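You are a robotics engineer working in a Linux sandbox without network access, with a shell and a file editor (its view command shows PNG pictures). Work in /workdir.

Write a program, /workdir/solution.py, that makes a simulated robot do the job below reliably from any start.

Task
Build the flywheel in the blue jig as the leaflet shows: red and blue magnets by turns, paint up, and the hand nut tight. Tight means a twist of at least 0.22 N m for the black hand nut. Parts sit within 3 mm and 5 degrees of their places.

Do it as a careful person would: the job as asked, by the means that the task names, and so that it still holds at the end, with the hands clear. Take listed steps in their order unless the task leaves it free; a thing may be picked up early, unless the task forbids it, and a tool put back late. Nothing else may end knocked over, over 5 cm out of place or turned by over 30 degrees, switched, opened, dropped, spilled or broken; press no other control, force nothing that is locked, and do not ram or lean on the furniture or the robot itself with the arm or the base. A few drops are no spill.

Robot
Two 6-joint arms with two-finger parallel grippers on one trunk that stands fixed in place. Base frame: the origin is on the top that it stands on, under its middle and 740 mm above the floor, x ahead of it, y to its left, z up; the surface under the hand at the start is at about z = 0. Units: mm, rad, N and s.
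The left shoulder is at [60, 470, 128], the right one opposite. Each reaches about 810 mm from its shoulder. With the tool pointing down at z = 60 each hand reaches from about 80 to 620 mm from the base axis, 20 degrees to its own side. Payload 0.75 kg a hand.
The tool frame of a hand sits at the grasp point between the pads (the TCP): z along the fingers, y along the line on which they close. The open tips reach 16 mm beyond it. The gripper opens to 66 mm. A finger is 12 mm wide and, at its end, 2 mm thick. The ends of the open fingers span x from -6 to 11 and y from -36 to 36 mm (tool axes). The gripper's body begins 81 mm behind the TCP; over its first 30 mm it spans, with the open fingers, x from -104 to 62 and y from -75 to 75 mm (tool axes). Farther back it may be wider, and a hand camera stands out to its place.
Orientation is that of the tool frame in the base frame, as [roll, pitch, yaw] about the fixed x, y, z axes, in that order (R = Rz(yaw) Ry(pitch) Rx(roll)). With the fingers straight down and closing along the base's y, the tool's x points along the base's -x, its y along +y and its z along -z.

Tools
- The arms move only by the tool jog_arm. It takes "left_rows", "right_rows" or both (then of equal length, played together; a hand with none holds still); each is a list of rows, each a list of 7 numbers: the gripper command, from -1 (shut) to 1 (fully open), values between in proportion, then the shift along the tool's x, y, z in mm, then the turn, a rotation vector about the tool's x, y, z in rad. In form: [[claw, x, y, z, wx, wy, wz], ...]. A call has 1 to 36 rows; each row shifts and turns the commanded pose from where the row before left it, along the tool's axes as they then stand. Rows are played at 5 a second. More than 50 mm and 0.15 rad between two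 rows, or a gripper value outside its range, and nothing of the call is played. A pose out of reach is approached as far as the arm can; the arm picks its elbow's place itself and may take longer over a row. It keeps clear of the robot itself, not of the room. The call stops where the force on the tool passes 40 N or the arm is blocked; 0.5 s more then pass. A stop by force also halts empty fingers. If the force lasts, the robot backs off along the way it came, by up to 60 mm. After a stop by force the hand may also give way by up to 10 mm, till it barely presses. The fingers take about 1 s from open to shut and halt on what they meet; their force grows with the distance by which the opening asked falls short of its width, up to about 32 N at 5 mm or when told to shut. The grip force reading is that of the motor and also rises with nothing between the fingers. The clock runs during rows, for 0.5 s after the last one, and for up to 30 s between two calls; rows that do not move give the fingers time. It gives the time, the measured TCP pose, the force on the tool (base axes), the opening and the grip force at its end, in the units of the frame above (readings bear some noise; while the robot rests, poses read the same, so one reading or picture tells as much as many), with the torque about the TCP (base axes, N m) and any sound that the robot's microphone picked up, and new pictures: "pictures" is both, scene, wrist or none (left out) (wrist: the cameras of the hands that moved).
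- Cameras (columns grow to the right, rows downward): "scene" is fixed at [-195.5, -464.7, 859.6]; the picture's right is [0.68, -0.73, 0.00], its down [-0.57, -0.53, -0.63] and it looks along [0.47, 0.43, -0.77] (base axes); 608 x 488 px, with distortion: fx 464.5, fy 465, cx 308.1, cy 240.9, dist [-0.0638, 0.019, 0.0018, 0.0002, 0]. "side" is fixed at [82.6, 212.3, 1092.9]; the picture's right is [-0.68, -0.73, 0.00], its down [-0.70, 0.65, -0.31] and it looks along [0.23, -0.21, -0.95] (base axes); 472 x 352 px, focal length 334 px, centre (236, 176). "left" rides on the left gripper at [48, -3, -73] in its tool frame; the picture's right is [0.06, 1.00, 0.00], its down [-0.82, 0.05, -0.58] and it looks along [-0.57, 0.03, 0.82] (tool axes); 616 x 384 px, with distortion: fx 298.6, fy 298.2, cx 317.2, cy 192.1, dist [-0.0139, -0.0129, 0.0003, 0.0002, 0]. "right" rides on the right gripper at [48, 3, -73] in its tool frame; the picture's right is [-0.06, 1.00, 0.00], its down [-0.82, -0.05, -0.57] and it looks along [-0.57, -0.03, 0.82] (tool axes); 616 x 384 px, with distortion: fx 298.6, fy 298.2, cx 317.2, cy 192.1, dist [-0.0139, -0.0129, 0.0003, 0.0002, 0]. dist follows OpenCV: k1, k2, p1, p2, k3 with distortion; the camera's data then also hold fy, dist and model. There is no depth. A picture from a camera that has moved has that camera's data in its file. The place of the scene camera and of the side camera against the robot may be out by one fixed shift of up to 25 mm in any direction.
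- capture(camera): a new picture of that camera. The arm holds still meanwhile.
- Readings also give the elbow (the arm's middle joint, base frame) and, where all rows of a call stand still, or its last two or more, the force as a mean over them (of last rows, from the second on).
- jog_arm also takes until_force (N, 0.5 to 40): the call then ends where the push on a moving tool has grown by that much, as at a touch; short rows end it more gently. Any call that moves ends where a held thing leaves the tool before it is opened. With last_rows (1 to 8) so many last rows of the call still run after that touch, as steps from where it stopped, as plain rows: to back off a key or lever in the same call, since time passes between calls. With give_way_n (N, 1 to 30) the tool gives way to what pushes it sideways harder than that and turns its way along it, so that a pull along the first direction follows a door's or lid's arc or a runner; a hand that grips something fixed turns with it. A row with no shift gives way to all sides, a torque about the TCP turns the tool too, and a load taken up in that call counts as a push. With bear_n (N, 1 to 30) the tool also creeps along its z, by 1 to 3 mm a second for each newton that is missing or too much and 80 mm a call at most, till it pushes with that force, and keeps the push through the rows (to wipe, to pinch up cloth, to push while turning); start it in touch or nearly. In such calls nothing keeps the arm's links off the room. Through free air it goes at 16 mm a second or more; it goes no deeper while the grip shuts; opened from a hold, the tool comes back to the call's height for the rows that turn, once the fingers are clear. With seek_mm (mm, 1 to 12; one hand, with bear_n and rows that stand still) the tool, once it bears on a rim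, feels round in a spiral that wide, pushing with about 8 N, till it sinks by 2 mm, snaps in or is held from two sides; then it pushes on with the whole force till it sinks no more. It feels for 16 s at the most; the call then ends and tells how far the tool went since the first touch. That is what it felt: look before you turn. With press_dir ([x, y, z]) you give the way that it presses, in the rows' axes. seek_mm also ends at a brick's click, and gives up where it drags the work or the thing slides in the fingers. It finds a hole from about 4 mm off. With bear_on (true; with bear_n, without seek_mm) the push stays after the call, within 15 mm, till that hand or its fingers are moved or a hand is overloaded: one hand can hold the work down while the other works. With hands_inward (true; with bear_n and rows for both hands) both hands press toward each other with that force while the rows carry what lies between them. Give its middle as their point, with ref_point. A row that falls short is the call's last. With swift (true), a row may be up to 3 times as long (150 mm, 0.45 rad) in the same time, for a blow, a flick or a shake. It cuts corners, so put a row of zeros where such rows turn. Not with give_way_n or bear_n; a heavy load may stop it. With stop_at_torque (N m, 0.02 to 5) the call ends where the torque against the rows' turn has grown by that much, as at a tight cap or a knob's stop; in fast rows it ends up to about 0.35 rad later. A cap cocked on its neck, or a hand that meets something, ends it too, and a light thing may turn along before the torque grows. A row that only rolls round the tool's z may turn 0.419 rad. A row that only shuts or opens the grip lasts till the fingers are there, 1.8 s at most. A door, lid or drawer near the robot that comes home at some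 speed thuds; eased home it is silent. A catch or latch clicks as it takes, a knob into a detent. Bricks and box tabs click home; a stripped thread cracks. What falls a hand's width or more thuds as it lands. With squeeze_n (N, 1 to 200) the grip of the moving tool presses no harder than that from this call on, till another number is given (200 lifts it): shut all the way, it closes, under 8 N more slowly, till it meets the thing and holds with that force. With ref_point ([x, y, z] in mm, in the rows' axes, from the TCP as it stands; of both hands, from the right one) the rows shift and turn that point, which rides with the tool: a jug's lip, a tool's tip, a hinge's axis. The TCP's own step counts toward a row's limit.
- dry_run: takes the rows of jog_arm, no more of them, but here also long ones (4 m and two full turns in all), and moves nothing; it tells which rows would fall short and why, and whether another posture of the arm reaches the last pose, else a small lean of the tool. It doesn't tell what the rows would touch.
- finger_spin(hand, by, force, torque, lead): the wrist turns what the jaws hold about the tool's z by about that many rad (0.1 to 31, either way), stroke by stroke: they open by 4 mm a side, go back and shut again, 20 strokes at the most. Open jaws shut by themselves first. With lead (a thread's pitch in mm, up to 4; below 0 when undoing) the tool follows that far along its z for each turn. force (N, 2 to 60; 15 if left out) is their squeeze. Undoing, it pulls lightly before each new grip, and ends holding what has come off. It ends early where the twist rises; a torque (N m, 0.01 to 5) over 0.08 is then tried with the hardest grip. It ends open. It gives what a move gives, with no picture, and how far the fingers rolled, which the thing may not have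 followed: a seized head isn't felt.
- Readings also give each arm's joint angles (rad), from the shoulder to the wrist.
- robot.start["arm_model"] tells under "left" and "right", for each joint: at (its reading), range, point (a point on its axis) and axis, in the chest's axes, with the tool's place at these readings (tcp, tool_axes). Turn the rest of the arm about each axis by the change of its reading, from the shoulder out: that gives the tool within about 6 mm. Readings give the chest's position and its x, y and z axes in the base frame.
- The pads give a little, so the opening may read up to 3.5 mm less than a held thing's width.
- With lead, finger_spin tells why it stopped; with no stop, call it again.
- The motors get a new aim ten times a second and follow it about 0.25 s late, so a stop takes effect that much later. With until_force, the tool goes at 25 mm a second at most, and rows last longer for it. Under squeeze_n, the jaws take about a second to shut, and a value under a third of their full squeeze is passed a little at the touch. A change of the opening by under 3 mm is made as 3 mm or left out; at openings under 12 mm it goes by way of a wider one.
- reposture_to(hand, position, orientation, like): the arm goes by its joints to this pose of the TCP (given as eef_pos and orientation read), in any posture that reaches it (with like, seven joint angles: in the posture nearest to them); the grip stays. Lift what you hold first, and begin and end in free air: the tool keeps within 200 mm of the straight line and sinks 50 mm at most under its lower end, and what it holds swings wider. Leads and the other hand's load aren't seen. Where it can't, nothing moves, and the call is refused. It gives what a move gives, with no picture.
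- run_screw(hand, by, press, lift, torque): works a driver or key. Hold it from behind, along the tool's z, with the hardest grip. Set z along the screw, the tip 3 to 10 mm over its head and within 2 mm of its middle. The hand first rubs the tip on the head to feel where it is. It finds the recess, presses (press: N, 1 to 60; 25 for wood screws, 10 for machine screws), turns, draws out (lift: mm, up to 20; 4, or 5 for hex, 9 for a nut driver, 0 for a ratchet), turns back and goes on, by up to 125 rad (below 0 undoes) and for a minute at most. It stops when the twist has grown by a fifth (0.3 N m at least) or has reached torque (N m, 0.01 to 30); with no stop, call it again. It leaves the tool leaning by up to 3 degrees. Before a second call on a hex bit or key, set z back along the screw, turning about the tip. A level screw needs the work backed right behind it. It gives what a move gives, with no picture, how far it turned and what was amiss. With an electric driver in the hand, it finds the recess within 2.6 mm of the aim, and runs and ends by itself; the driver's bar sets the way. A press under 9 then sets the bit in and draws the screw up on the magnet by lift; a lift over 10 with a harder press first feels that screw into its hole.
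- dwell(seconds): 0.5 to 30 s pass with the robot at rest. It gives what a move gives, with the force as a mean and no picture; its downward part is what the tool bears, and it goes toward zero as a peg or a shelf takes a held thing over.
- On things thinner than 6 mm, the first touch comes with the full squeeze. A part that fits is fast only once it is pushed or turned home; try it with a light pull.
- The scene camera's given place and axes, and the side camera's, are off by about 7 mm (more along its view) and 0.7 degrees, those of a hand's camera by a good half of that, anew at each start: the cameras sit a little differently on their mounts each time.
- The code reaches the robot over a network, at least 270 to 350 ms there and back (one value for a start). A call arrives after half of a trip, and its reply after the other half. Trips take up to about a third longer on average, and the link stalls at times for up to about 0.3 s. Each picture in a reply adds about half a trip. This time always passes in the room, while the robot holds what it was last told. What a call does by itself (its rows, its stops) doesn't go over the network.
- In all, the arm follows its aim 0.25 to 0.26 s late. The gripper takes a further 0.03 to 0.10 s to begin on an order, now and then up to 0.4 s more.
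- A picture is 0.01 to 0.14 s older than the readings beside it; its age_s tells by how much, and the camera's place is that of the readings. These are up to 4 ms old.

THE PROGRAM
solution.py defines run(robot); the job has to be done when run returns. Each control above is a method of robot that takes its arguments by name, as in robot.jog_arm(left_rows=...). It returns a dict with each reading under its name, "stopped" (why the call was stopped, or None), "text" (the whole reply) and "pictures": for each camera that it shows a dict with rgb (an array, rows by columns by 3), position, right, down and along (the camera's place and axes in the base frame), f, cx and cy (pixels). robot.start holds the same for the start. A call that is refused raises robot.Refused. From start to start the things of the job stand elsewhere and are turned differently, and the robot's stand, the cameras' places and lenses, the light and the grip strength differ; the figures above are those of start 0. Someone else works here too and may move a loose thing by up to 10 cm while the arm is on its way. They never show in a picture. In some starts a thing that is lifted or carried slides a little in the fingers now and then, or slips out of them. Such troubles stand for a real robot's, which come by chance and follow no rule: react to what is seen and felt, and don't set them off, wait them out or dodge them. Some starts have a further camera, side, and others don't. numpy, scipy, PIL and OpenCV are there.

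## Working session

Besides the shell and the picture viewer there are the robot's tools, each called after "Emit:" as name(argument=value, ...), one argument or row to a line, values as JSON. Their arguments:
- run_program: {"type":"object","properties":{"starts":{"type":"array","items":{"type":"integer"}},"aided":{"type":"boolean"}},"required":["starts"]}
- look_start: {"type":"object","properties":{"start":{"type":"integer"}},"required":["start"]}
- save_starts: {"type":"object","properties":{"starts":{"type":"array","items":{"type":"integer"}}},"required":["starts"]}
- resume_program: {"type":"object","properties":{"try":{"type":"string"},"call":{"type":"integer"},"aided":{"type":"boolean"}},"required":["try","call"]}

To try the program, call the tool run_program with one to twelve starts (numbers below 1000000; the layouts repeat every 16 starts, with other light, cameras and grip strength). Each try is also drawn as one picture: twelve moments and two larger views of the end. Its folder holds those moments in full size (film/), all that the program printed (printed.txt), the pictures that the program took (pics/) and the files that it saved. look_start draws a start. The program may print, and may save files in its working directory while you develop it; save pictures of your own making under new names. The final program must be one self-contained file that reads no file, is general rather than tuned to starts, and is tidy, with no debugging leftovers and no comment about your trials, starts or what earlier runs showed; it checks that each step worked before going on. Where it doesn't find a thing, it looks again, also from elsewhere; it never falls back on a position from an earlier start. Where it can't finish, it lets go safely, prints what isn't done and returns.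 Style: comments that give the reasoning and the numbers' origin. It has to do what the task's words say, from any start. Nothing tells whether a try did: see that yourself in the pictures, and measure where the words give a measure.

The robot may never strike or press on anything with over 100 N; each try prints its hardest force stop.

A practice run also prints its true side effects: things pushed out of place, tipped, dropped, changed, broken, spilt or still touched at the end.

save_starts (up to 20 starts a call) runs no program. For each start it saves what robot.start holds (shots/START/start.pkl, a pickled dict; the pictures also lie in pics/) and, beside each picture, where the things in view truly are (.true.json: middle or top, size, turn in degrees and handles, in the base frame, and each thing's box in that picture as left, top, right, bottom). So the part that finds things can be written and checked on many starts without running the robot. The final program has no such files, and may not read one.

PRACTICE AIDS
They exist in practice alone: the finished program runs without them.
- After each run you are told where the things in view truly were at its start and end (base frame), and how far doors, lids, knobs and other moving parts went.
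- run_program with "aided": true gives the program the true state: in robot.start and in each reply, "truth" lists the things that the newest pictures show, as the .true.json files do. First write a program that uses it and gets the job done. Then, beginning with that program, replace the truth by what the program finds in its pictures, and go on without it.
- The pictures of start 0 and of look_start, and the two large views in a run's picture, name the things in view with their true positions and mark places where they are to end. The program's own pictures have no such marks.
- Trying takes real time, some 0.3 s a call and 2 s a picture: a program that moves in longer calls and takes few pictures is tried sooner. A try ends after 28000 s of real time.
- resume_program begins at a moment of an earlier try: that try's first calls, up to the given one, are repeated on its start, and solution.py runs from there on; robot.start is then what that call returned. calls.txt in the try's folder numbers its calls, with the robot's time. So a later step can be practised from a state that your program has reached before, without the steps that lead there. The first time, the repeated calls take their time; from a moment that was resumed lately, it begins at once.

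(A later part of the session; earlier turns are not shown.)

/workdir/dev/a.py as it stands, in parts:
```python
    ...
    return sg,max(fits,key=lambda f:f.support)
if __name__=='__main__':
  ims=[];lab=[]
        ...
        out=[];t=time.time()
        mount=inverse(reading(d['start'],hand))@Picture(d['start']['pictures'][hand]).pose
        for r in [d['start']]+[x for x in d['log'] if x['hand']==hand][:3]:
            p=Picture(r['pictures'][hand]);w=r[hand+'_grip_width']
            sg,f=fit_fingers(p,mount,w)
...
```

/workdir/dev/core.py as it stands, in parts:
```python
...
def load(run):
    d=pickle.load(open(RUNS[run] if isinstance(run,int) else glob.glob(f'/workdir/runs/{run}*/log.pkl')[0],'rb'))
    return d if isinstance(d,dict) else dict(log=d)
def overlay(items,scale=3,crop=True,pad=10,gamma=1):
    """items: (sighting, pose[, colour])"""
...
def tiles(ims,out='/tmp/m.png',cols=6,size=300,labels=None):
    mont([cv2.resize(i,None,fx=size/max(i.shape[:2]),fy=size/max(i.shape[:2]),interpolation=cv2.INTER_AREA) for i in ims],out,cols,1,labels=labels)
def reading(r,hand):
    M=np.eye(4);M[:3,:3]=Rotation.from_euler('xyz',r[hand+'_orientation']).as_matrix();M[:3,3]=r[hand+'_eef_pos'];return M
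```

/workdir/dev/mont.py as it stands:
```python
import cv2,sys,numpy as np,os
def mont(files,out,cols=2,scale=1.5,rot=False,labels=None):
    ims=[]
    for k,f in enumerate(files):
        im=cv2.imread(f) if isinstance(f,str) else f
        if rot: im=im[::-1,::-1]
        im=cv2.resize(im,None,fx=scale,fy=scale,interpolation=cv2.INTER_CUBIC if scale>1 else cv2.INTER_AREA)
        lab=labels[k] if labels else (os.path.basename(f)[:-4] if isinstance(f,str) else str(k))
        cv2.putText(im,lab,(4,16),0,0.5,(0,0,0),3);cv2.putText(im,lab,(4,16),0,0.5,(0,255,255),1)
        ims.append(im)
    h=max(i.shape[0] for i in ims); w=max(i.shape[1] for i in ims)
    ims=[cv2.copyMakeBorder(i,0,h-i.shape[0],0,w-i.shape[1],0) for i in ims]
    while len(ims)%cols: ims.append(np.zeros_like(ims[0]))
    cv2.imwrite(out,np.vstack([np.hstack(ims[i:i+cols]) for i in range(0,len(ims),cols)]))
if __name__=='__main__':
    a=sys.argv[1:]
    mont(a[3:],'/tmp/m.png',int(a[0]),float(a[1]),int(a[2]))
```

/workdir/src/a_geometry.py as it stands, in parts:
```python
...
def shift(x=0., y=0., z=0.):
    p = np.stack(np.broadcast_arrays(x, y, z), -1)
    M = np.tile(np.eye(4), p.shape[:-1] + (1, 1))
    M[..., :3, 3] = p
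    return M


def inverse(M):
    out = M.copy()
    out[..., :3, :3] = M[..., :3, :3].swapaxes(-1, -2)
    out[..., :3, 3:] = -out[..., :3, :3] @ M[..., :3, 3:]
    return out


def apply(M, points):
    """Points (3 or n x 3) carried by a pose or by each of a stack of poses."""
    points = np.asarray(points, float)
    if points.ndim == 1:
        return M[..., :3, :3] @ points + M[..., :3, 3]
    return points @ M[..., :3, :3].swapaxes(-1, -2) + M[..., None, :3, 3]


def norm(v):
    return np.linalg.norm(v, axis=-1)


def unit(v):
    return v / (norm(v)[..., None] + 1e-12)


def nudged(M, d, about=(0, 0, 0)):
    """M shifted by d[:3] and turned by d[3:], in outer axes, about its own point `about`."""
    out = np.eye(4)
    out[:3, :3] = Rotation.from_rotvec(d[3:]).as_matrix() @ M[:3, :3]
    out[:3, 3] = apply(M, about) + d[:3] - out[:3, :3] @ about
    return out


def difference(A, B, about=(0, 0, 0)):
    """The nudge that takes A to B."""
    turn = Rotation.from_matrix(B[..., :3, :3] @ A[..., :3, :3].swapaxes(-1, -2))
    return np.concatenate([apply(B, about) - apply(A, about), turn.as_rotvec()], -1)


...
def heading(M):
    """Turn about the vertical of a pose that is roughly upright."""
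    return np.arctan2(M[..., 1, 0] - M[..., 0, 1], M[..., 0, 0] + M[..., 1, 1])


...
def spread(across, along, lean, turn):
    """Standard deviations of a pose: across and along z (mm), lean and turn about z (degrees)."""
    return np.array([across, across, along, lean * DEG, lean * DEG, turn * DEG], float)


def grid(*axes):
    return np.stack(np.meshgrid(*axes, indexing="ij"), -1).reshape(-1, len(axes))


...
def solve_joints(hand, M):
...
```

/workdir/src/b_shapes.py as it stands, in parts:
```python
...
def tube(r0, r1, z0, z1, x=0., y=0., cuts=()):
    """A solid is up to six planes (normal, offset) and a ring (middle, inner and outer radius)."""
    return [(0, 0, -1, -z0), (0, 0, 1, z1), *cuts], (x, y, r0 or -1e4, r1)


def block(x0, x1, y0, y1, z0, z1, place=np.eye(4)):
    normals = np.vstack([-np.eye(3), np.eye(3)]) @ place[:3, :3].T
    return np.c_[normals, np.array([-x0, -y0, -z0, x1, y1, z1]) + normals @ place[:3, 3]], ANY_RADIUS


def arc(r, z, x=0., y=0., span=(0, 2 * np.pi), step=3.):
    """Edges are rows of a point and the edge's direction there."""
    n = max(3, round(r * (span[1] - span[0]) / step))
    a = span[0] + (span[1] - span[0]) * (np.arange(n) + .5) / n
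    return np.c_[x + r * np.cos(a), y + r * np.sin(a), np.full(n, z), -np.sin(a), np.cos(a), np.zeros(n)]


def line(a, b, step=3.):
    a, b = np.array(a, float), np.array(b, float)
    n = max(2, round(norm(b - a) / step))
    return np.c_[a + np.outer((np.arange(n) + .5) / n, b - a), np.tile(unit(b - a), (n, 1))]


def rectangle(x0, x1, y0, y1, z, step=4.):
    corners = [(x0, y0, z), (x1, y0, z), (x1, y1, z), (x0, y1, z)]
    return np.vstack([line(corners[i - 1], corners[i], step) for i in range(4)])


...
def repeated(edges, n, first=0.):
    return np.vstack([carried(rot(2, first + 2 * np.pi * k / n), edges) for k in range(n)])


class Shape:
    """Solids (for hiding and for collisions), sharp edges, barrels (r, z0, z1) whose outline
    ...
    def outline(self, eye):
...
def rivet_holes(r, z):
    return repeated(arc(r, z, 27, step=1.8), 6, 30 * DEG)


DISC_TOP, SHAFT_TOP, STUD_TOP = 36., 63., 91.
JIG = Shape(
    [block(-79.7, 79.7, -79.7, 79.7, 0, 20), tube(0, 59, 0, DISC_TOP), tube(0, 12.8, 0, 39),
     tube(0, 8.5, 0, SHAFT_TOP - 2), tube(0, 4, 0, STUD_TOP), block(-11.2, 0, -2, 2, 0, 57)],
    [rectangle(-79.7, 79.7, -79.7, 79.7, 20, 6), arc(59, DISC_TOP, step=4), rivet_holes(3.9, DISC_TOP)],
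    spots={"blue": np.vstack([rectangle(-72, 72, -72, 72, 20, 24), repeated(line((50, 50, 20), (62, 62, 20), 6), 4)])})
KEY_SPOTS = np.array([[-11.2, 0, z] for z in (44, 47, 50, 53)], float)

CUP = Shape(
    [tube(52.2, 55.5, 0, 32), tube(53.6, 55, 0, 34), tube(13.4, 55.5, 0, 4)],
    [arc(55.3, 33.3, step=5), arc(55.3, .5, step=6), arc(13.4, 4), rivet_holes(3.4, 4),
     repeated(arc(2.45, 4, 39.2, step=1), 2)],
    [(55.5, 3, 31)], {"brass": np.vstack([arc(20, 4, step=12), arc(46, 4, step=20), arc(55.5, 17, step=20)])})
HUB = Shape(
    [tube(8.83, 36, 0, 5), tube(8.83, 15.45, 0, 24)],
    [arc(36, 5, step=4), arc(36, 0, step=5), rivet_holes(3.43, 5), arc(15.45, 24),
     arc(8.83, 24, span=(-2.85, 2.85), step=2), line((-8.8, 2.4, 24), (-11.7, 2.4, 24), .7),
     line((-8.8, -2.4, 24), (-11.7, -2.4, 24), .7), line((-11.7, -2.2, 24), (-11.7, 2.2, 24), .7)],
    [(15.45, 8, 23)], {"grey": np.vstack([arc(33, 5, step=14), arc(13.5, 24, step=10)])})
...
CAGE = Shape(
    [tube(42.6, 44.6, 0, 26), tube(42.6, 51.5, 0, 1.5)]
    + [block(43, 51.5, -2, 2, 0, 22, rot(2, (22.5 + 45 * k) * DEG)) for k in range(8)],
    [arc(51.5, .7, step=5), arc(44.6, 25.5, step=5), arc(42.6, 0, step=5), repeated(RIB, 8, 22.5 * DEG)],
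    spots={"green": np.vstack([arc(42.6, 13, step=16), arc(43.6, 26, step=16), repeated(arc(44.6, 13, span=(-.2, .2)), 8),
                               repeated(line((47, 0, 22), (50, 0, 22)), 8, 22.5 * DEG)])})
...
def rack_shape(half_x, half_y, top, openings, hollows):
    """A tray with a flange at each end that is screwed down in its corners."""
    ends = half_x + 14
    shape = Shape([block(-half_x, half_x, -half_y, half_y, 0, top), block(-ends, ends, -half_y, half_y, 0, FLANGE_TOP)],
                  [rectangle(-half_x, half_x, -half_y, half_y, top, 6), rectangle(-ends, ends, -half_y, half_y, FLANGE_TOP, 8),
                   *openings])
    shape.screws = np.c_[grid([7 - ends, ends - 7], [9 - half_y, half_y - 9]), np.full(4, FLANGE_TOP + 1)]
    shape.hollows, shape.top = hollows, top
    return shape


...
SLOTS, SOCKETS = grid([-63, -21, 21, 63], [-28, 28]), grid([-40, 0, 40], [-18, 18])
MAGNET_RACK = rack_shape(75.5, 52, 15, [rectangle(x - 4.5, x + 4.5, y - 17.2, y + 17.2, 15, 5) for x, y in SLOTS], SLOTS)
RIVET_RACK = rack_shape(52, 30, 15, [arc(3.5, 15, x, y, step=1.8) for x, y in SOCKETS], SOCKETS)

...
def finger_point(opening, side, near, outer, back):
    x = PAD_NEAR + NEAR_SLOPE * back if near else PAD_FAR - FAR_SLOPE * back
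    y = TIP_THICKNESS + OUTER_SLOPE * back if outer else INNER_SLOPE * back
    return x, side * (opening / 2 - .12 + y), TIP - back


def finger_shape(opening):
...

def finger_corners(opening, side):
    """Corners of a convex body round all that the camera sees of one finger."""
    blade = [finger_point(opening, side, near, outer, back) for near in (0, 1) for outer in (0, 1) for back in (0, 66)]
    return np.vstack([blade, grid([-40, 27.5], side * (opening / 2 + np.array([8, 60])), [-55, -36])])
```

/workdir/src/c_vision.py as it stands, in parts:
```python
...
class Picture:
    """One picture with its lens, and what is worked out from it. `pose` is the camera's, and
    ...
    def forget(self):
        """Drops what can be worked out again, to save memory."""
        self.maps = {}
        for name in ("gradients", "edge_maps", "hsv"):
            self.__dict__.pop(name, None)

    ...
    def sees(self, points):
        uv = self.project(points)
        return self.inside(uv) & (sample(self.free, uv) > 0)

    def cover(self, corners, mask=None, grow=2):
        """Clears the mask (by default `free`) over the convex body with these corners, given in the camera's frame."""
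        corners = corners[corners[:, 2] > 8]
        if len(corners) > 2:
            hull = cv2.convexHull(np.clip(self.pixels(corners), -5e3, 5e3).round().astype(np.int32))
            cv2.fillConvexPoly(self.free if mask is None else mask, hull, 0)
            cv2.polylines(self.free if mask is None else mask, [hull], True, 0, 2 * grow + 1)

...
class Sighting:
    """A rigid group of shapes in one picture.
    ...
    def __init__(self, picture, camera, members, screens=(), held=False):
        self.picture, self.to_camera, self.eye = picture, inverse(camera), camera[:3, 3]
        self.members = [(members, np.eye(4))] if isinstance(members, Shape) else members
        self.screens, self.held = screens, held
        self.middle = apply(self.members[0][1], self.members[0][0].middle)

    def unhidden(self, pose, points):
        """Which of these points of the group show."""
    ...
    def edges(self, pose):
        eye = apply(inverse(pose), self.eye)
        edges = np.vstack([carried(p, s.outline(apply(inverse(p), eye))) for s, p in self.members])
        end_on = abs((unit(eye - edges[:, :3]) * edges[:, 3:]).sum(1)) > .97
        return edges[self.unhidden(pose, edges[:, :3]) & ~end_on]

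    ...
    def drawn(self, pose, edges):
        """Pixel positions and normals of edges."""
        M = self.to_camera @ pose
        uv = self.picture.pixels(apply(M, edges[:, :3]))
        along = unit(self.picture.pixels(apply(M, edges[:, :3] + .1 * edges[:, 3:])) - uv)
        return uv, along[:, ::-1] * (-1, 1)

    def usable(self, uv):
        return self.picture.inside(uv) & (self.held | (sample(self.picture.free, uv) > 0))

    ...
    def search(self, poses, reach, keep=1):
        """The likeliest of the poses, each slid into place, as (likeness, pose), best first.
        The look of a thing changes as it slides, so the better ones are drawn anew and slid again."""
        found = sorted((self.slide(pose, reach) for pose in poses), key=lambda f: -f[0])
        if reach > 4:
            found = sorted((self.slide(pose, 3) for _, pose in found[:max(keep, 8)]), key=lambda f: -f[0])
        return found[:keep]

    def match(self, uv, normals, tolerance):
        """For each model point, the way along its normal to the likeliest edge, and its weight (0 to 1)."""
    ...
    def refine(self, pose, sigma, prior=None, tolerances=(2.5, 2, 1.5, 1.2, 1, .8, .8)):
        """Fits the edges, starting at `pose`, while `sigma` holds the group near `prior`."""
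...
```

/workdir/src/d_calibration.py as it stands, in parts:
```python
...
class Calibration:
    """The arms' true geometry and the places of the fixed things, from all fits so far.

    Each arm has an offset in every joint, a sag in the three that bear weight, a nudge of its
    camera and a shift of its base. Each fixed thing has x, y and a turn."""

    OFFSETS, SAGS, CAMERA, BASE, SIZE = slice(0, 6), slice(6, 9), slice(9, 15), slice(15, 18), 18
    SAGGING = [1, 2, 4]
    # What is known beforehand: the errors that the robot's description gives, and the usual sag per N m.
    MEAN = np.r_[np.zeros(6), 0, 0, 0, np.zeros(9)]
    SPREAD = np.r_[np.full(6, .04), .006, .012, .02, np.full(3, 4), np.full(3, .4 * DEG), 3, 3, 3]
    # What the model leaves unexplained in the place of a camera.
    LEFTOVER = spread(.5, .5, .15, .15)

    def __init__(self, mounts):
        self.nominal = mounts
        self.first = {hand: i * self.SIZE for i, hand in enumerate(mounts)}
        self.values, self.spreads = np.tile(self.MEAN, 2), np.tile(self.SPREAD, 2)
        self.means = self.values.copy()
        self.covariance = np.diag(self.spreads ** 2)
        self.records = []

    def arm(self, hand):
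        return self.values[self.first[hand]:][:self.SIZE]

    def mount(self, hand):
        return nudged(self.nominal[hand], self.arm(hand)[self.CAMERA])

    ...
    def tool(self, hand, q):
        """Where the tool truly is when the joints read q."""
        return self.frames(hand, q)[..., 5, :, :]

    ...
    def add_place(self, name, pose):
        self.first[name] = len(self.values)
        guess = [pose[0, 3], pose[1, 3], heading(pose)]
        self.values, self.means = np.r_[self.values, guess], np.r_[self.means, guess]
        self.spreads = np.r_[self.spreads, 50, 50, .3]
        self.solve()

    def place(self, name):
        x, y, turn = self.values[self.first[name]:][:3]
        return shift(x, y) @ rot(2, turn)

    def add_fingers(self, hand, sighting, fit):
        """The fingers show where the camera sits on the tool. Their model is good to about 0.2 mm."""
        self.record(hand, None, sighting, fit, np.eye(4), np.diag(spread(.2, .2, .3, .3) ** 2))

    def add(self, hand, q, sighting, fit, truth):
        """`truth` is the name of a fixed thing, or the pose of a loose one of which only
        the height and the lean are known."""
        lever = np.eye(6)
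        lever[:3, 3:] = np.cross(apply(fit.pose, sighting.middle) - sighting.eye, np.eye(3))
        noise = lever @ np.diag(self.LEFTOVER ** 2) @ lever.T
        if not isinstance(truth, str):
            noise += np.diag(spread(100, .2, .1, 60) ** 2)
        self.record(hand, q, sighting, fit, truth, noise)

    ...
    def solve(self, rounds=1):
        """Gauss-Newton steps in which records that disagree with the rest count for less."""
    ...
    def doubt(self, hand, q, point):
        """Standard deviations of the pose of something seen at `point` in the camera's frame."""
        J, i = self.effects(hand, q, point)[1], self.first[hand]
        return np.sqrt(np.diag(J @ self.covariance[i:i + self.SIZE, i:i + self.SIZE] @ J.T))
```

View /tmp/m.png

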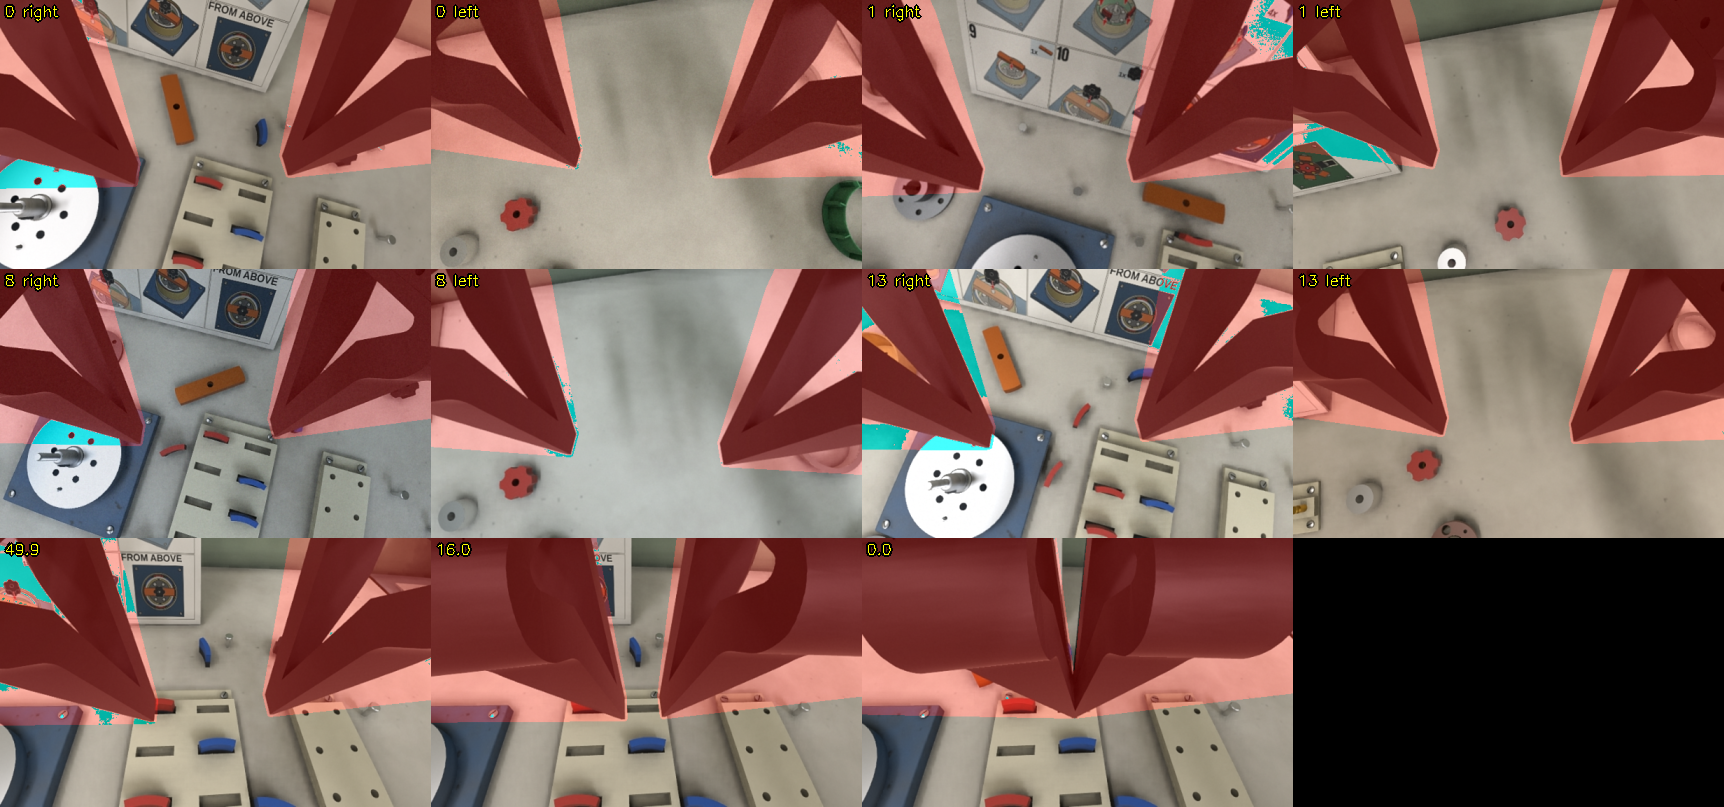

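```bash
cd /workdir; python3 - <<'E'
s=open('src/b_shapes.py').read()
i=s.index('def finger_corners')
s=s[:i]+'''def finger_hulls(opening):
    """Corners of convex bodies round what the camera sees of the fingers: a blade and a root each."""
    for side in (-1, 1):
        yield np.array([finger_point(opening, side, *corner) for corner in grid([0, 1], [0, 1], [0, 66])])
        yield np.vstack([grid([-30, 27.5], side * (opening / 2 + np.array([8, 60])), [-55, -36]),
                         [finger_point(opening, side, near, 1, 28) for near in (0, 1)]])
'''
open('src/b_shapes.py','w').write(s)
s=open('src/d_calibration.py').read()
s=s.replace("np.full(3, 4), np.full(3, .4 * DEG)","np.full(3, 5), np.full(3, .4 * DEG)")
open('src/d_calibration.py','w').write(s)
E
cd dev; cat > cal1.py <<'E'
from core import *
JXY={0:(330,0),4:(330,0),8:(330,0),1:(280,-150),2:(330,-200),6:(330,-200),3:(230,0),5:(280,0),7:(280,50),15:(280,50),9:(330,-100),10:(330,-100),11:(330,-100),12:(330,-100),13:(330,-50),14:(330,-50)}
def fit_fingers(p,mount,w):
    sg=Sighting(p,mount,finger_shape(w),held=True)
    found=sg.search([shift(*mount[:3,2]*k) for k in range(-22,23,2)],14,3)
    fits=[sg.refine(pose,spread(6,6,.5,.5),np.eye(4),tolerances=(4,3,2.5,2,1.5,1.2,1,.8,.8)) for _,pose in found]
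    return sg,max(fits,key=lambda f:f.support)
class V:
    def __init__(s,cal,r,hand):
        s.cal,s.hand,s.r=cal,hand,r;s.p=Picture(r['pictures'][hand]);s.q=solve_joints(hand,reading(r,hand));s.w=r[hand+'_grip_width']
        for c in finger_hulls(s.w): s.p.cover(apply(inverse(cal.mount(hand)),c))
    def cam(s):
        s.p.pose=s.cal.tool(s.hand,s.q)@s.cal.mount(s.hand);return s.p.pose
    def find(s,shape,poses,extra=0,keep=2):
        sg=Sighting(s.p,s.cam(),shape);pose=poses[0]
        pts=apply(pose,shape.edges[:,:3])
        if s.p.sees(pts).mean()<.45: return sg,Fit(pose)
        d=s.cal.doubt(s.hand,s.q,apply(sg.to_camera@pose,sg.middle))
        reach=3*np.hypot(d[:2].max(),d[2])+extra+2
        d=2*d+spread(1+extra,1,.3,.3+extra/2)
        tol=(6,5,4,3,2.5,2,1.5,1.2,1,.8,.8) if d[2]>6 else (3,2.5,2,1.5,1.2,1,.8,.8)
        fits=[sg.refine(p,d,tolerances=tol) for _,p in sg.search(poses,reach,keep)]
        return sg,max(fits,key=lambda f:f.support)
def begin(d):
    st=d['start'];mounts={h:inverse(reading(st,h))@Picture(st['pictures'][h]).pose for h in SIDE};cal=Calibration(mounts)
    for h in SIDE:
        sg,f=fit_fingers(Picture(st['pictures'][h]),mounts[h],st[h+'_grip_width']);cal.add_fingers(h,sg,f)
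    cal.solve(3);return cal
def truths(d):
    T={}
    for r in [d['start']]+d['log']:
        for t in r.get('truth',[]): T[(t['name'],tuple(t['centre']))]=t
    return list(T.values())
SHP={'flywheel cup':(CUP,90),'flywheel hub':(HUB,90),'magnet cage':(CAGE,0)}
if __name__=='__main__':
  for s in map(int,sys.argv[1:]):
    t0=time.time();d=load(s);cal=begin(d);J=shift(*JXY[s]);ims=[];lab=[]
    views=[V(cal,r,r['hand']) for r in d['log']];obs=[]
    jv=[v for v in views if v.r['tag']=='jig'];jv=jv[2:]+jv[:2]
    for i,v in enumerate(jv+[v for v in views if v.r['tag']!='jig']):
        sg,f=v.find(JIG,[cal.place('jig')] if i else [J@rot(2,a*DEG) for a in range(-12,13,4)],0 if i else 20)
        if f.support>.55:
            if not i: cal.add_place('jig',f.pose)
            cal.add(v.hand,v.q,sg,f,'jig');cal.solve(3 if i<3 else 1);obs.append(('jig',v))
        if f.seen: ims.append(overlay([(sg,f.pose)],2));lab.append('%s %.2f'%(v.hand[0],f.support))
    print(s,'jig',cal.values[cal.first['jig']:][:3]*[1,1,57.3],np.sqrt(np.diag(cal.covariance))[cal.first['jig']:][:3]*[1,1,57.3])
    for name,shape,off in(('mr',MAGNET_RACK,(0,-180)),('rr',RIVET_RACK,(13.5,-325.5))):
        for v in views:
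            if v.hand=='left': continue
            known=name in cal.first
            sg,f=v.find(shape,[cal.place(name)] if known else [cal.place('jig')@shift(*off)@rot(2,a*DEG) for a in range(-12,13,4)],0 if known else 30)
            if f.support>.55 and f.seen>.6:
                if not known: cal.add_place(name,f.pose)
                cal.add(v.hand,v.q,sg,f,name);cal.solve()
            if f.seen: ims.append(overlay([(sg,f.pose)],2));lab.append('%s %.2f'%(name,f.support))
        if name in cal.first: X=inverse(cal.place('jig'))@cal.place(name);print('  ',name,X[:2,3],heading(X)/DEG)
    for t in truths(d):
        if t['name'] in SHP:
            shape,off=SHP[t['name']];P=shift(*t['centre'][:2])@rot(2,(t['yaw']+off)*DEG)
            for v in views:
                sg,f=v.find(shape,[P],12)
                if f.support>.55 and f.seen>.6:
                    print('  ',t['name'],v.hand,difference(P,f.pose)*[1,1,1,57.3,57.3,57.3],round(f.support,2))
                if f.seen: ims.append(overlay([(sg,f.pose)],2));lab.append('%s %.2f'%(v.hand[0],f.support))
    for h in SIDE: print('  ',h,cal.arm(h)[:9]*1e3,cal.arm(h)[9:12],cal.arm(h)[15:])
    print(time.time()-t0)
    tiles(ims,cols=9,size=200,labels=lab)
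E
python3 cal1.py 2 0
```

```text
2 jig [ 312.51 -192.33   -0.31] [10.92 10.03  2.17]
   mr [   9.8  -190.15] -0.09411193691510858
   rr [  24.91 -333.85] -0.12307490704561251
   flywheel cup right [-7.18 -0.5   3.43 -0.31  0.13  0.3 ] 0.95
   flywheel cup right [-5.48 -0.88  1.3  -0.66 -0.1   0.07] 0.84
   flywheel cup left [ -2.79 -15.98   1.06  -2.12   5.52   2.6 ] 0.78
   flywheel cup left [-0.88 -1.63 -1.64  0.93  1.83  4.15] 0.69
   flywheel cup right [-8.28  8.36  1.09 -0.53  0.05  2.19] 0.68
   flywheel cup right [-7.56  1.79  1.49 -0.35 -0.47  0.01] 0.82
   flywheel hub right [-8.19 -0.63  6.39  0.39  0.09 -0.36] 0.82
   flywheel hub right [-7.83 -1.63  5.41  0.1  -0.02 -0.32] 0.76
   flywheel hub right [-7.05 -2.22  3.96 -0.1  -0.05 -0.37] 0.73
   flywheel hub right [-7.02 -1.98  5.23  0.19 -0.22 -0.6 ] 0.73
   flywheel hub right [-6.06 -2.54  4.01  0.11 -0.05 -0.4 ] 0.74
   flywheel hub right [-6.93 -2.11  5.1   0.03 -0.16 -0.48] 0.73
   magnet cage left [-13.39 -11.47   0.51  -2.57   1.47   2.71] 0.68
   magnet cage left [-14.71   1.71  -6.46  -2.14   2.04   3.83] 0.74
   magnet cage right [-5.73 -0.03  5.79 -0.11  1.01 -1.22] 0.61
   left [0. 0. 0. 0. 0. 0. 0. 0. 0.] [-2.76  1.07  1.76] [0. 0. 0.]
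   right [  2.95 -10.59  29.51 -15.62  44.02  24.62   0.47  -8.04   1.52] [-1.23 -0.13 -2.94] [0.02 0.04 0.75]
2.5460965633392334
0 jig [321.47   7.14   0.3 ] [2.75 2.92 0.34]
   mr [  10.18 -189.81] -0.01767991380942993
   rr [  26.01 -334.21] 0.043875602585748776
   flywheel cup left [ 1.64 -3.92 -1.44  1.2   1.48 -0.23] 0.68
   flywheel cup left [ 1.9  -3.43 -0.04  1.34  1.   -0.38] 0.7
   flywheel cup right [-6.71  0.91  2.47  0.41  0.27 -0.49] 0.84
   flywheel hub left [ 2.2  -2.71  3.89  0.03 -0.29  0.31] 0.8
   flywheel hub left [ 0.8  -1.93  5.45 -0.28  0.02  0.36] 0.79
   flywheel hub left [ 0.67 -0.59  2.41 -0.03  0.11  0.67] 0.69
   flywheel hub right [ 0.08 -0.3   5.94  0.15  0.03  0.13] 0.89
   flywheel hub right [-1.37  1.36  3.97  0.21  0.19  0.61] 0.78
   flywheel hub right [-0.79 -0.91  5.83  0.17  0.11  0.29] 0.91
   magnet cage left [ 2.48 -0.5   4.84  0.76  0.87 -0.02] 0.69
   magnet cage left [-0.17 -2.59  4.22 -0.99  0.2   0.31] 0.69
   magnet cage left [-0.41 -1.05  3.55 -0.03  0.85  0.21] 0.63
   magnet cage right [-2.13  0.41  5.61  0.31  1.07  0.31] 0.61
   left [ 0.83  5.82 -1.03 -7.63 -6.62 34.33 -1.38 -1.    0.04] [ 5.06  1.9  -5.31] [ 0.15 -0.62  0.18]
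   right [ 30.37   8.2   -8.73 -79.89   1.48  42.81  -0.09  -1.45   0.49] [-3.32  0.4   3.31] [-0.2   0.63 -0.45]
2.1966001987457275
```

View /tmp/m.png

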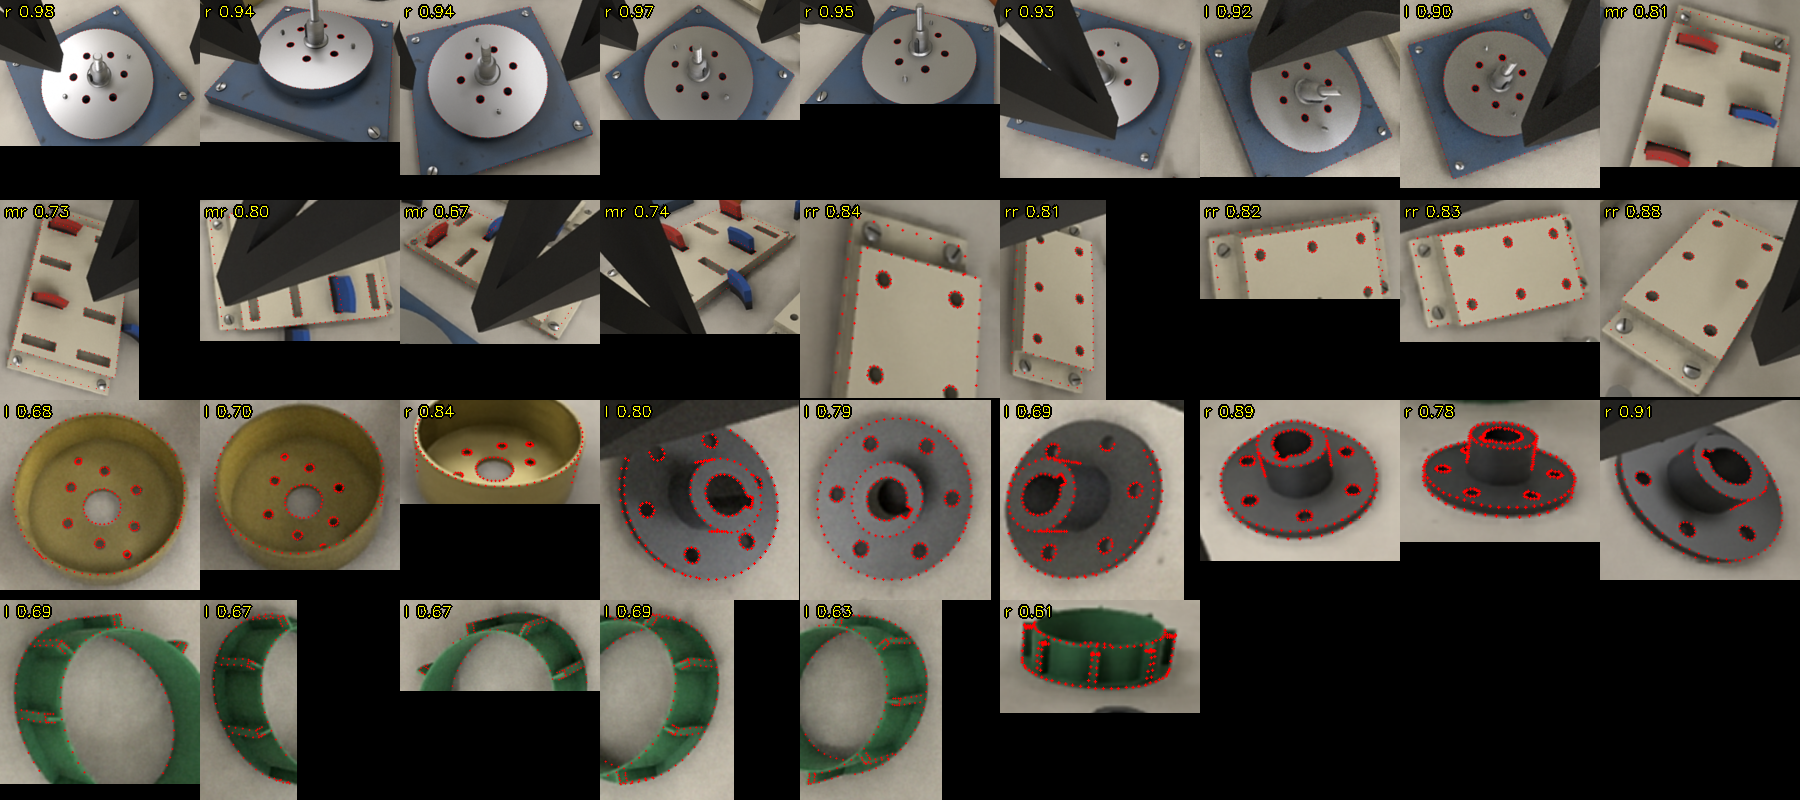

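```bash
cd /workdir; python3 - <<'E'
s=open('src/d_calibration.py').read()
s=s.replace('''        lever = np.eye(6)
        lever[:3, 3:] = np.cross(apply(fit.pose, sighting.middle) - sighting.eye, np.eye(3))
        noise = lever @ np.diag(self.LEFTOVER ** 2) @ lever.T
''','''        lever, ray = np.eye(6), apply(fit.pose, sighting.middle) - sighting.eye
        lever[:3, 3:] = np.cross(ray, np.eye(3))
        noise = lever @ np.diag(self.LEFTOVER ** 2) @ lever.T
        # Blur and shade make a thing look some 0.4 px larger or smaller, and so nearer or farther.
        noise[:3, :3] += np.outer(ray, ray) * (.4 * norm(ray) / sighting.picture.focal[0] / sighting.radius) ** 2
''')
open('src/d_calibration.py','w').write(s)
s=open('src/c_vision.py').read()
s=s.replace('''self.members[0][0].middle)
''','''self.members[0][0].middle)
        self.radius = self.members[0][0].radius
''')
open('src/c_vision.py','w').write(s)
E
cd dev; cat > cal2.py <<'E'
from cal1 import *
def gather(s):
    d=load(s);cal=begin(d);J=shift(*JXY[s])@shift(-10,10)
    views=[V(cal,r,r['hand']) for r in d['log']];obs=[]
    jv=[v for v in views if v.r['tag']=='jig'];k=min(2,len(jv)-1);jv=jv[k:]+jv[:k]
    for i,v in enumerate(jv+[v for v in views if v.r['tag']!='jig']):
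        known='jig' in cal.first
        sg,f=v.find(JIG,[cal.place('jig')] if known else [J@rot(2,a*DEG) for a in range(-12,13,4)],0 if known else 20)
        if f.support>.7:
            if not known: cal.add_place('jig',J)
            cal.add(v.hand,v.q,sg,f,'jig');cal.solve(3 if i<3 else 1);obs.append(('jig',v))
    for name,shape,off in(('mr',MAGNET_RACK,(10,-190)),('rr',RIVET_RACK,(25,-334))):
        for v in views:
            if v.hand=='left': continue
            known=name in cal.first
            sg,f=v.find(shape,[cal.place(name)] if known else [cal.place('jig')@shift(*off)@rot(2,a*DEG) for a in range(-12,13,4)],0 if known else 30)
            if f.support>.6 and f.seen>.6:
                if not known: cal.add_place(name,f.pose)
                cal.add(v.hand,v.q,sg,f,name);cal.solve();obs.append((name,v))
    for t in truths(d):
        if t['name'] in SHP:
            shape,off=SHP[t['name']];P=shift(*t['centre'][:2])@rot(2,(t['yaw']+off)*DEG)
            cal.add_place(t['name'],P);i=cal.first[t['name']];cal.spreads[i:i+2]=.3
            for v in views:
                sg,f=v.find(shape,[P],6)
                if f.support>.6 and f.seen>.6:
                    cal.add(v.hand,v.q,sg,f,t['name']);cal.solve(2);obs.append((t['name'],v))
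    cal.solve(5)
    return d,cal,views,obs
if __name__=='__main__':
  R={};A=[]
  for s in range(16):
    d,cal,views,obs=gather(s)
    print(s,'jig',cal.values[cal.first['jig']:][:3]*[1,1,57.3]-[*JXY[s],0],end=' ')
    for name in('mr','rr'):
        if name in cal.first: X=inverse(cal.place('jig'))@cal.place(name);print(name,np.r_[X[:2,3],heading(X)/DEG],end=' ')
    print()
    for h in SIDE:
        n=sum(r[0]==h for r in cal.records)
        if n>6: A.append(cal.arm(h).copy())
    for hand,q,seen,middle,truth,info,aim in cal.records:
        if q is None: continue
        cam=cal.tool(hand,q)@cal.mount(hand);m=aim-difference(cam@seen,cal.place(truth),middle)
        ray=unit(apply(cam@seen,middle)-cam[:3,3]);dep=m[:3]@ray
        R.setdefault(truth,[]).append(np.r_[m[:3]-dep*ray,dep,m[3:]/DEG])
  for k,v in R.items(): v=np.array(v);print(k,len(v),np.median(v,0),1.48*np.median(abs(v-np.median(v,0)),0))
  A=np.array(A)*np.r_[[1e3]*9,1,1,1,[57.3]*3,1,1,1];print(A.mean(0),A.std(0),sep='\n')
E
python3 cal2.py
```

```text
0 jig [-9.16  7.76  0.05] mr [  10.2  -190.06   -0.04] rr [  26.29 -334.53    0.04] 
1 jig [-9.27  6.05  0.2 ] mr [  10.57 -189.72    0.01] rr [  25.12 -334.76    0.03] 
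2 jig [-11.3    8.19   0.09] mr [  10.04 -189.83   -0.08] rr [  24.8  -334.02   -0.1 ] 
3 jig [-12.13   7.64  -0.16] mr [  10.96 -189.45    0.03] rr [  26.16 -334.73    0.07] 
4 jig [-8.88  8.01  0.32] mr [  10.34 -189.84   -0.06] rr [  25.53 -335.06   -0.08] 
5 jig [-10.85   8.62  -0.13] mr [  10.24 -190.06    0.07] rr [  25.28 -335.26   -0.06] 
6 jig [-9.78  7.67 -0.15] mr [  10.84 -189.86   -0.  ] rr [  25.6  -335.43   -0.03] 
7 jig [-9.62 10.21  0.11] mr [  10.01 -191.73    0.13] rr [  25.52 -336.48    0.  ] 
8 jig [-12.68   8.91  -0.11] mr [   9.93 -190.02   -0.04] rr [  25.   -336.28   -0.06] 
9 jig [-8.06 -0.08 -0.17] mr [  11.13 -189.87   -0.09] 
10 jig [-11.3    7.23   0.19] mr [   9.85 -190.49   -0.11] rr [  25.41 -335.2    -0.06] 
11 jig [-11.34   7.55   0.45] mr [  10.53 -190.03   -0.03] rr [  24.94 -334.86    0.  ] 
12 jig [-9.7   7.25 -0.12] mr [   9.94 -189.53    0.06] rr [  25.81 -333.6     0.11] 
13 jig [-9.79  8.08  0.  ] mr [  10.15 -190.02   -0.01] rr [  25.82 -334.8    -0.09] 
14 jig [-8.87  8.39  0.11] mr [  10.28 -189.87   -0.  ] rr [  25.42 -335.33   -0.06] 
15 jig [-11.54   8.89   0.26] mr [  10.26 -191.09   -0.04] rr [  25.03 -336.05   -0.09] 
jig 128 [-0.04 -0.05 -0.38  0.94 -0.04  0.05 -0.01] [0.67 0.78 0.41 0.57 0.21 0.27 0.11]
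mr 49 [ 0.13 -0.14  0.18 -0.35 -0.04  0.02 -0.  ] [0.54 0.45 0.27 0.87 0.24 0.21 0.07]
rr 44 [ 0.17  0.06  0.36 -0.98  0.07  0.01  0.01] [0.43 0.74 0.34 1.01 0.23 0.19 0.11]
flywheel cup 67 [-0.35  0.16  0.4   1.4  -0.37  0.03  0.01] [1.15 0.94 0.97 3.94 0.78 0.96 0.3 ]
flywheel hub 85 [ 0.22 -0.16  0.65 -3.56 -0.03  0.04 -0.01] [0.87 0.96 0.72 1.56 0.19 0.18 0.13]
magnet cage 36 [-0.16  0.34  0.06 -1.45  0.05  0.12  0.03] [0.62 0.57 0.42 2.19 0.64 0.48 0.24]
[  5.99   0.5    2.6  -17.24  -6.94   8.98  -0.23  -0.93  -0.61   0.86  -0.2   -2.41  -0.09  -0.02  -0.03  -1.49  -0.42   1.28]
[12.35  9.94 13.45 39.23 24.87 45.61  1.05  3.86  5.29  4.17  2.76  4.55  0.25  0.25  0.19  4.03  2.42  1.22]
```

```bash
cd /workdir; python3 - <<'E'
s=open('src/d_calibration.py').read()
s=s.replace('''    # What is known beforehand: the errors that the robot's description gives, and the usual sag per N m.
    MEAN = np.r_[np.zeros(6), 0, 0, 0, np.zeros(9)]
    SPREAD = np.r_[np.full(6, .04), .006, .012, .02, np.full(3, 5), np.full(3, .4 * DEG), 3, 3, 3]
''','''    # How large these may be: the tool is a few degrees off, mostly in the wrist; sags are per N m.
    SPREAD = np.r_[.015, .015, .02, .045, .03, .045, .002, .006, .01, np.full(3, 5), np.full(3, .4 * DEG), 4, 4, 2]
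''').replace("np.tile(self.MEAN, 2)","np.zeros(2 * self.SIZE)")
open('src/d_calibration.py','w').write(s)
E
cd dev; cat > pfit.py <<'E'
from cal2 import *
def pfit(build,P,items,rounds=4,sig=1.,noise=spread(.7,.6,.25,.2)):
    """items: (picture,camera,pose,free_xy[,screens]); P dict of params"""
    names=list(P);x=np.array([P[k] for k in names],float);x0=x.copy();poses=[it[2] for it in items]
    for it in range(rounds):
        sh=build(**dict(zip(names,x)));shs=[build(**dict(zip(names,x+.003*e))) for e in np.eye(len(x))]
        H=np.eye(len(x))/9;g=(x0-x)/9;sup=[];tol=1.6 if it<rounds//2 else 1
        for k,(pic,cam,pose,free,*scr) in enumerate(items):
            sg=Sighting(pic,cam,sh,*scr);sigma=noise+(spread(3,0,0,3) if free else 0)
            f=sg.refine(poses[k],sigma,pose,(2,1.5,1.2,1));poses[k]=f.pose;sup.append(f.support)
            eye=apply(inverse(f.pose),sg.eye);E=sh.outline(eye);ok=sg.unhidden(f.pose,E[:,:3])
            uv,n=sg.drawn(f.pose,E);ok&=sg.usable(uv)&(abs((unit(eye-E[:,:3])*E[:,3:]).sum(1))<.97)
            if ok.sum()<10 or any(len(s.outline(eye))!=len(E) for s in shs): continue
            off,w=sg.match(uv[ok],n[ok],tol)
            Jp=np.array([((sg.drawn(f.pose,s.outline(eye))[0]-uv)*n).sum(1)[ok]/.003 for s in shs]).T
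            Jq=np.array([((sg.drawn(nudged(f.pose,1e-4*e,sg.middle),E)[0]-uv)*n).sum(1)[ok]/1e-4 for e in np.eye(6)]).T
            A=Jq.T*w@Jq+np.diag(sigma**-2.);B=Jp.T*w@Jq;b=Jq.T*w@off+difference(f.pose,pose,sg.middle)/sigma**2
            H+=Jp.T*w@Jp-B@np.linalg.solve(A,B.T);g+=Jp.T*w@off-B@np.linalg.solve(A,b)
            pic.forget()
        x=x+np.linalg.solve(H,g)
    print(len(items),'sup %.2f'%np.mean(sup),' '.join('%s=%.2f(%.2f)'%(k,v,e) for k,v,e in zip(names,x,np.sqrt(np.diag(np.linalg.inv(H))))))
    return build(**dict(zip(names,x))),poses
def jig(h=79.7,p=20,r=59,d=36,hr=3.9):
    return Shape([block(-h,h,-h,h,0,p),tube(0,r,0,d),tube(0,12.8,0,39),tube(0,8.5,0,61),tube(0,4,0,91)],[rectangle(-h,h,-h,h,p,6),arc(r,d,step=4),rivet_holes(hr,d)])
def rack(hx,hy,top,ends,ft,ops):
    return Shape([block(-hx,hx,-hy,hy,0,top),block(-ends,ends,-hy,hy,0,ft)],[rectangle(-hx,hx,-hy,hy,top,6),rectangle(-ends,ends,-hy,hy,ft,8),*ops])
def mr(hx,hy,top,ends,ft,px,py,sx,sy): return rack(hx,hy,top,ends,ft,[rectangle(x-sx,x+sx,y-sy,y+sy,top,5) for x,y in grid(px*np.array([-1.5,-.5,.5,1.5]),[-py,py])])
def rr(hx,hy,top,ends,ft,px,py,r): return rack(hx,hy,top,ends,ft,[arc(r,top,x,y,step=1.8) for x,y in grid([-px,0,px],[-py,py])])
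def hub(ro,f,rb,h,rh,bore):
    return Shape([tube(bore,ro,0,f),tube(bore,rb,0,h)],[arc(ro,f,step=4),arc(ro,0,step=5),rivet_holes(rh,f),arc(rb,h),arc(bore,h,span=(-2.85,2.85),step=2)],[(rb,8,23)])
if __name__=='__main__':
    I={}
    for s in (0,1,2,4,6,8,10,11,12,13,14,15):
        d,cal,views,obs=gather(s)
        for name,v in obs:
            I.setdefault(name,[]).append((v.p,v.cam().copy(),cal.place(name),False));v.p.forget()
        for v in views: v.r=None
    pfit(jig,dict(h=79.7,p=20,r=59,d=36,hr=3.9),I['jig'])
    pfit(mr,dict(hx=75.5,hy=52,top=15,ends=91,ft=5,px=42,py=28,sx=4.5,sy=17.2),I['mr'],6)
    pfit(rr,dict(hx=52,hy=30,top=15,ends=68.5,ft=5,px=40,py=18,r=3.5),I['rr'],6)
    pfit(hub,dict(ro=36,f=5,rb=15.45,h=24,rh=3.43,bore=8.83),I['flywheel hub'])
    T={}
    for s in range(16):
        for t in truths(load(s)): T.setdefault(t['name'],set()).add((tuple(t['size']),tuple(t['foot_top_z']),t['tilt']))
    for k,v in T.items(): print(k,sorted(v))
E
python3 pfit.py
```

```text
97 sup 0.93 h=79.85(0.03) p=17.76(0.11) r=59.14(0.02) d=34.23(0.10) hr=3.73(0.01)
41 sup 0.81 hx=75.20(0.06) hy=52.08(0.04) top=15.49(0.16) ends=92.96(0.07) ft=7.16(0.18) px=42.08(0.03) py=28.04(0.03) sx=4.46(0.02) sy=17.07(0.03)
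34 sup 0.91 hx=52.20(0.06) hy=30.12(0.03) top=15.95(0.17) ends=69.74(0.07) ft=6.21(0.19) px=40.08(0.05) py=18.03(0.03) r=3.14(0.02)
67 sup 0.79 ro=36.30(0.02) f=5.63(0.07) rb=15.50(0.02) h=24.82(0.07) rh=3.18(0.02) bore=8.68(0.03)
flywheel cup [((111.0, 111.0, 34.0), (0.0, 34.0), 0)]
flywheel hub [((72.0, 72.0, 24.0), (0.0, 24.0), 0)]
steel rivet [((11.0, 11.0, 22.0), (-5.0, 14.0), 80), ((11.0, 11.0, 22.0), (-5.0, 18.0), 61), ((11.0, 11.0, 22.0), (-4.0, 13.0), 80), ((11.0, 11.0, 22.0), (-3.0, 12.0), 80), ((11.0, 11.0, 22.0), (0.0, 22.0), 0), ((11.0, 11.0, 22.0), (5.0, 27.0), 0)]
magnet cage [((103.0, 103.0, 26.0), (0.0, 26.0), 0)]
red magnet [((8.0, 33.0, 24.0), (-2.0, 12.0), 90), ((8.0, 33.0, 24.0), (0.0, 24.0), 0), ((8.0, 33.0, 24.0), (5.0, 29.0), 0)]
blue magnet [((8.0, 33.0, 24.0), (-2.0, 11.0), 90), ((8.0, 33.0, 24.0), (0.0, 8.0), 90), ((8.0, 33.0, 24.0), (0.0, 13.0), 90), ((8.0, 33.0, 24.0), (0.0, 24.0), 0), ((8.0, 33.0, 24.0), (0.0, 33.0), 18), ((8.0, 33.0, 24.0), (5.0, 29.0), 0)]
magnet liner [((95.0, 95.0, 16.0), (0.0, 16.0), 0)]
clamp bar [((101.0, 24.0, 12.0), (0.0, 12.0), 0)]
```

```bash
cd /workdir; python3 - <<'E'
s=open('src/b_shapes.py').read()
s=s.replace("DISC_TOP, SHAFT_TOP, STUD_TOP = 36., 63., 91.","PLATE_TOP, DISC_TOP, SHAFT_TOP, STUD_TOP = 16., 32.5, 59.5, 87.5")
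s=s.replace("block(-79.7, 79.7, -79.7, 79.7, 0, 20), tube(0, 59, 0, DISC_TOP), tube(0, 12.8, 0, 39)","block(-80, 80, -80, 80, 0, PLATE_TOP), tube(0, 59.1, 0, DISC_TOP), tube(0, 12.8, 0, DISC_TOP + 3)")
s=s.replace("block(-11.2, 0, -2, 2, 0, 57)","block(-11.2, 0, -2, 2, 0, DISC_TOP + 21)")
s=s.replace("rectangle(-79.7, 79.7, -79.7, 79.7, 20, 6), arc(59, DISC_TOP, step=4), rivet_holes(3.9, DISC_TOP)","rectangle(-79.9, 79.9, -79.9, 79.9, PLATE_TOP, 6), arc(59.1, DISC_TOP, step=4), rivet_holes(3.8, DISC_TOP)")
s=s.replace('''np.vstack([rectangle(-72, 72, -72, 72, 20, 24), repeated(line((50, 50, 20), (62, 62, 20), 6), 4)])''','''np.vstack([rectangle(-72, 72, -72, 72, PLATE_TOP, 24), repeated(arc(78, PLATE_TOP, span=(.6, 1), step=10), 4)])''')
s=s.replace("[[-11.2, 0, z] for z in (44, 47, 50, 53)]","[[-11.2, 0, DISC_TOP + z] for z in (8, 11, 14, 17)]")
s=s.replace("ends = half_x + 14","ends = half_x + 17.7").replace("rack_shape(75.5, 52,","rack_shape(75.2, 52,").replace("rack_shape(52, 30, 15, [arc(3.5,","rack_shape(52.1, 30, 15, [arc(3.2,").replace("17.2","17.1")
s=s.replace("[arc(36, 5, step=4), arc(36, 0, step=5), rivet_holes(3.43, 5)","[arc(36.2, 5, step=4), arc(36.2, 0, step=5), rivet_holes(3.3, 5)")
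open('src/b_shapes.py','w').write(s)
E
cd dev; sed -i 's/p=20,r=59,d=36,hr=3.9),I/p=16,r=59,d=32.5,hr=3.9),I/' pfit.py; python3 pfit.py | head -4; python3 cal2.py | tail -12
```

```text
98 sup 0.93 h=79.85(0.03) p=15.60(0.10) r=59.13(0.02) d=32.09(0.10) hr=3.73(0.01)
40 sup 0.81 hx=75.00(0.06) hy=51.95(0.04) top=14.66(0.16) ends=92.71(0.07) ft=6.38(0.18) px=41.97(0.03) py=27.97(0.03) sx=4.44(0.02) sy=17.03(0.03)
31 sup 0.91 hx=52.11(0.06) hy=30.07(0.04) top=15.27(0.18) ends=69.64(0.08) ft=5.52(0.20) px=40.02(0.05) py=18.00(0.03) r=3.14(0.02)
69 sup 0.81 ro=36.18(0.02) f=5.29(0.07) rb=15.46(0.02) h=24.40(0.07) rh=3.17(0.02) bore=8.65(0.02)
12 jig [-10.14   7.89  -0.18] mr [   9.72 -189.46    0.06] rr [  25.46 -333.69    0.1 ] 
13 jig [-9.71  8.58 -0.02] mr [  10.35 -189.79   -0.  ] rr [  25.99 -334.39   -0.08] 
14 jig [-9.21  8.67  0.04] mr [  10.14 -190.08    0.  ] rr [  25.53 -334.51    0.05] 
15 jig [-11.47   9.12   0.11] mr [  10.17 -191.02   -0.11] rr [  25.14 -335.69   -0.12] 
jig 130 [ 0.05 -0.03 -0.13  0.29 -0.01  0.01 -0.01] [0.3  0.44 0.21 0.38 0.17 0.16 0.09]
mr 48 [ 0.02  0.03 -0.05  0.83  0.02 -0.06  0.01] [0.29 0.39 0.16 0.69 0.18 0.2  0.05]
rr 41 [0.05 0.01 0.12 0.09 0.02 0.01 0.  ] [0.38 0.4  0.25 0.95 0.3  0.17 0.07]
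flywheel cup 63 [-0.21  0.11  0.27  1.35 -0.3   0.01 -0.01] [0.79 0.63 0.7  3.23 0.7  0.85 0.29]
flywheel hub 87 [ 0.09 -0.18  0.21 -0.86 -0.05  0.07 -0.  ] [0.48 0.46 0.32 1.08 0.23 0.19 0.13]
magnet cage 36 [-0.11  0.3   0.07 -1.02 -0.03  0.08  0.02] [0.6  0.48 0.53 1.79 0.61 0.46 0.26]
[  5.79   0.43   0.   -16.64  -6.63   9.16   0.1   -0.46  -1.7    0.92  -0.16  -2.36  -0.06  -0.07  -0.03  -1.42  -0.07   0.37]
[11.52  5.87  6.51 39.08 24.43 45.56  0.6   1.64  2.62  4.19  2.74  4.56  0.25  0.25  0.19  4.51  2.26  0.58]
```

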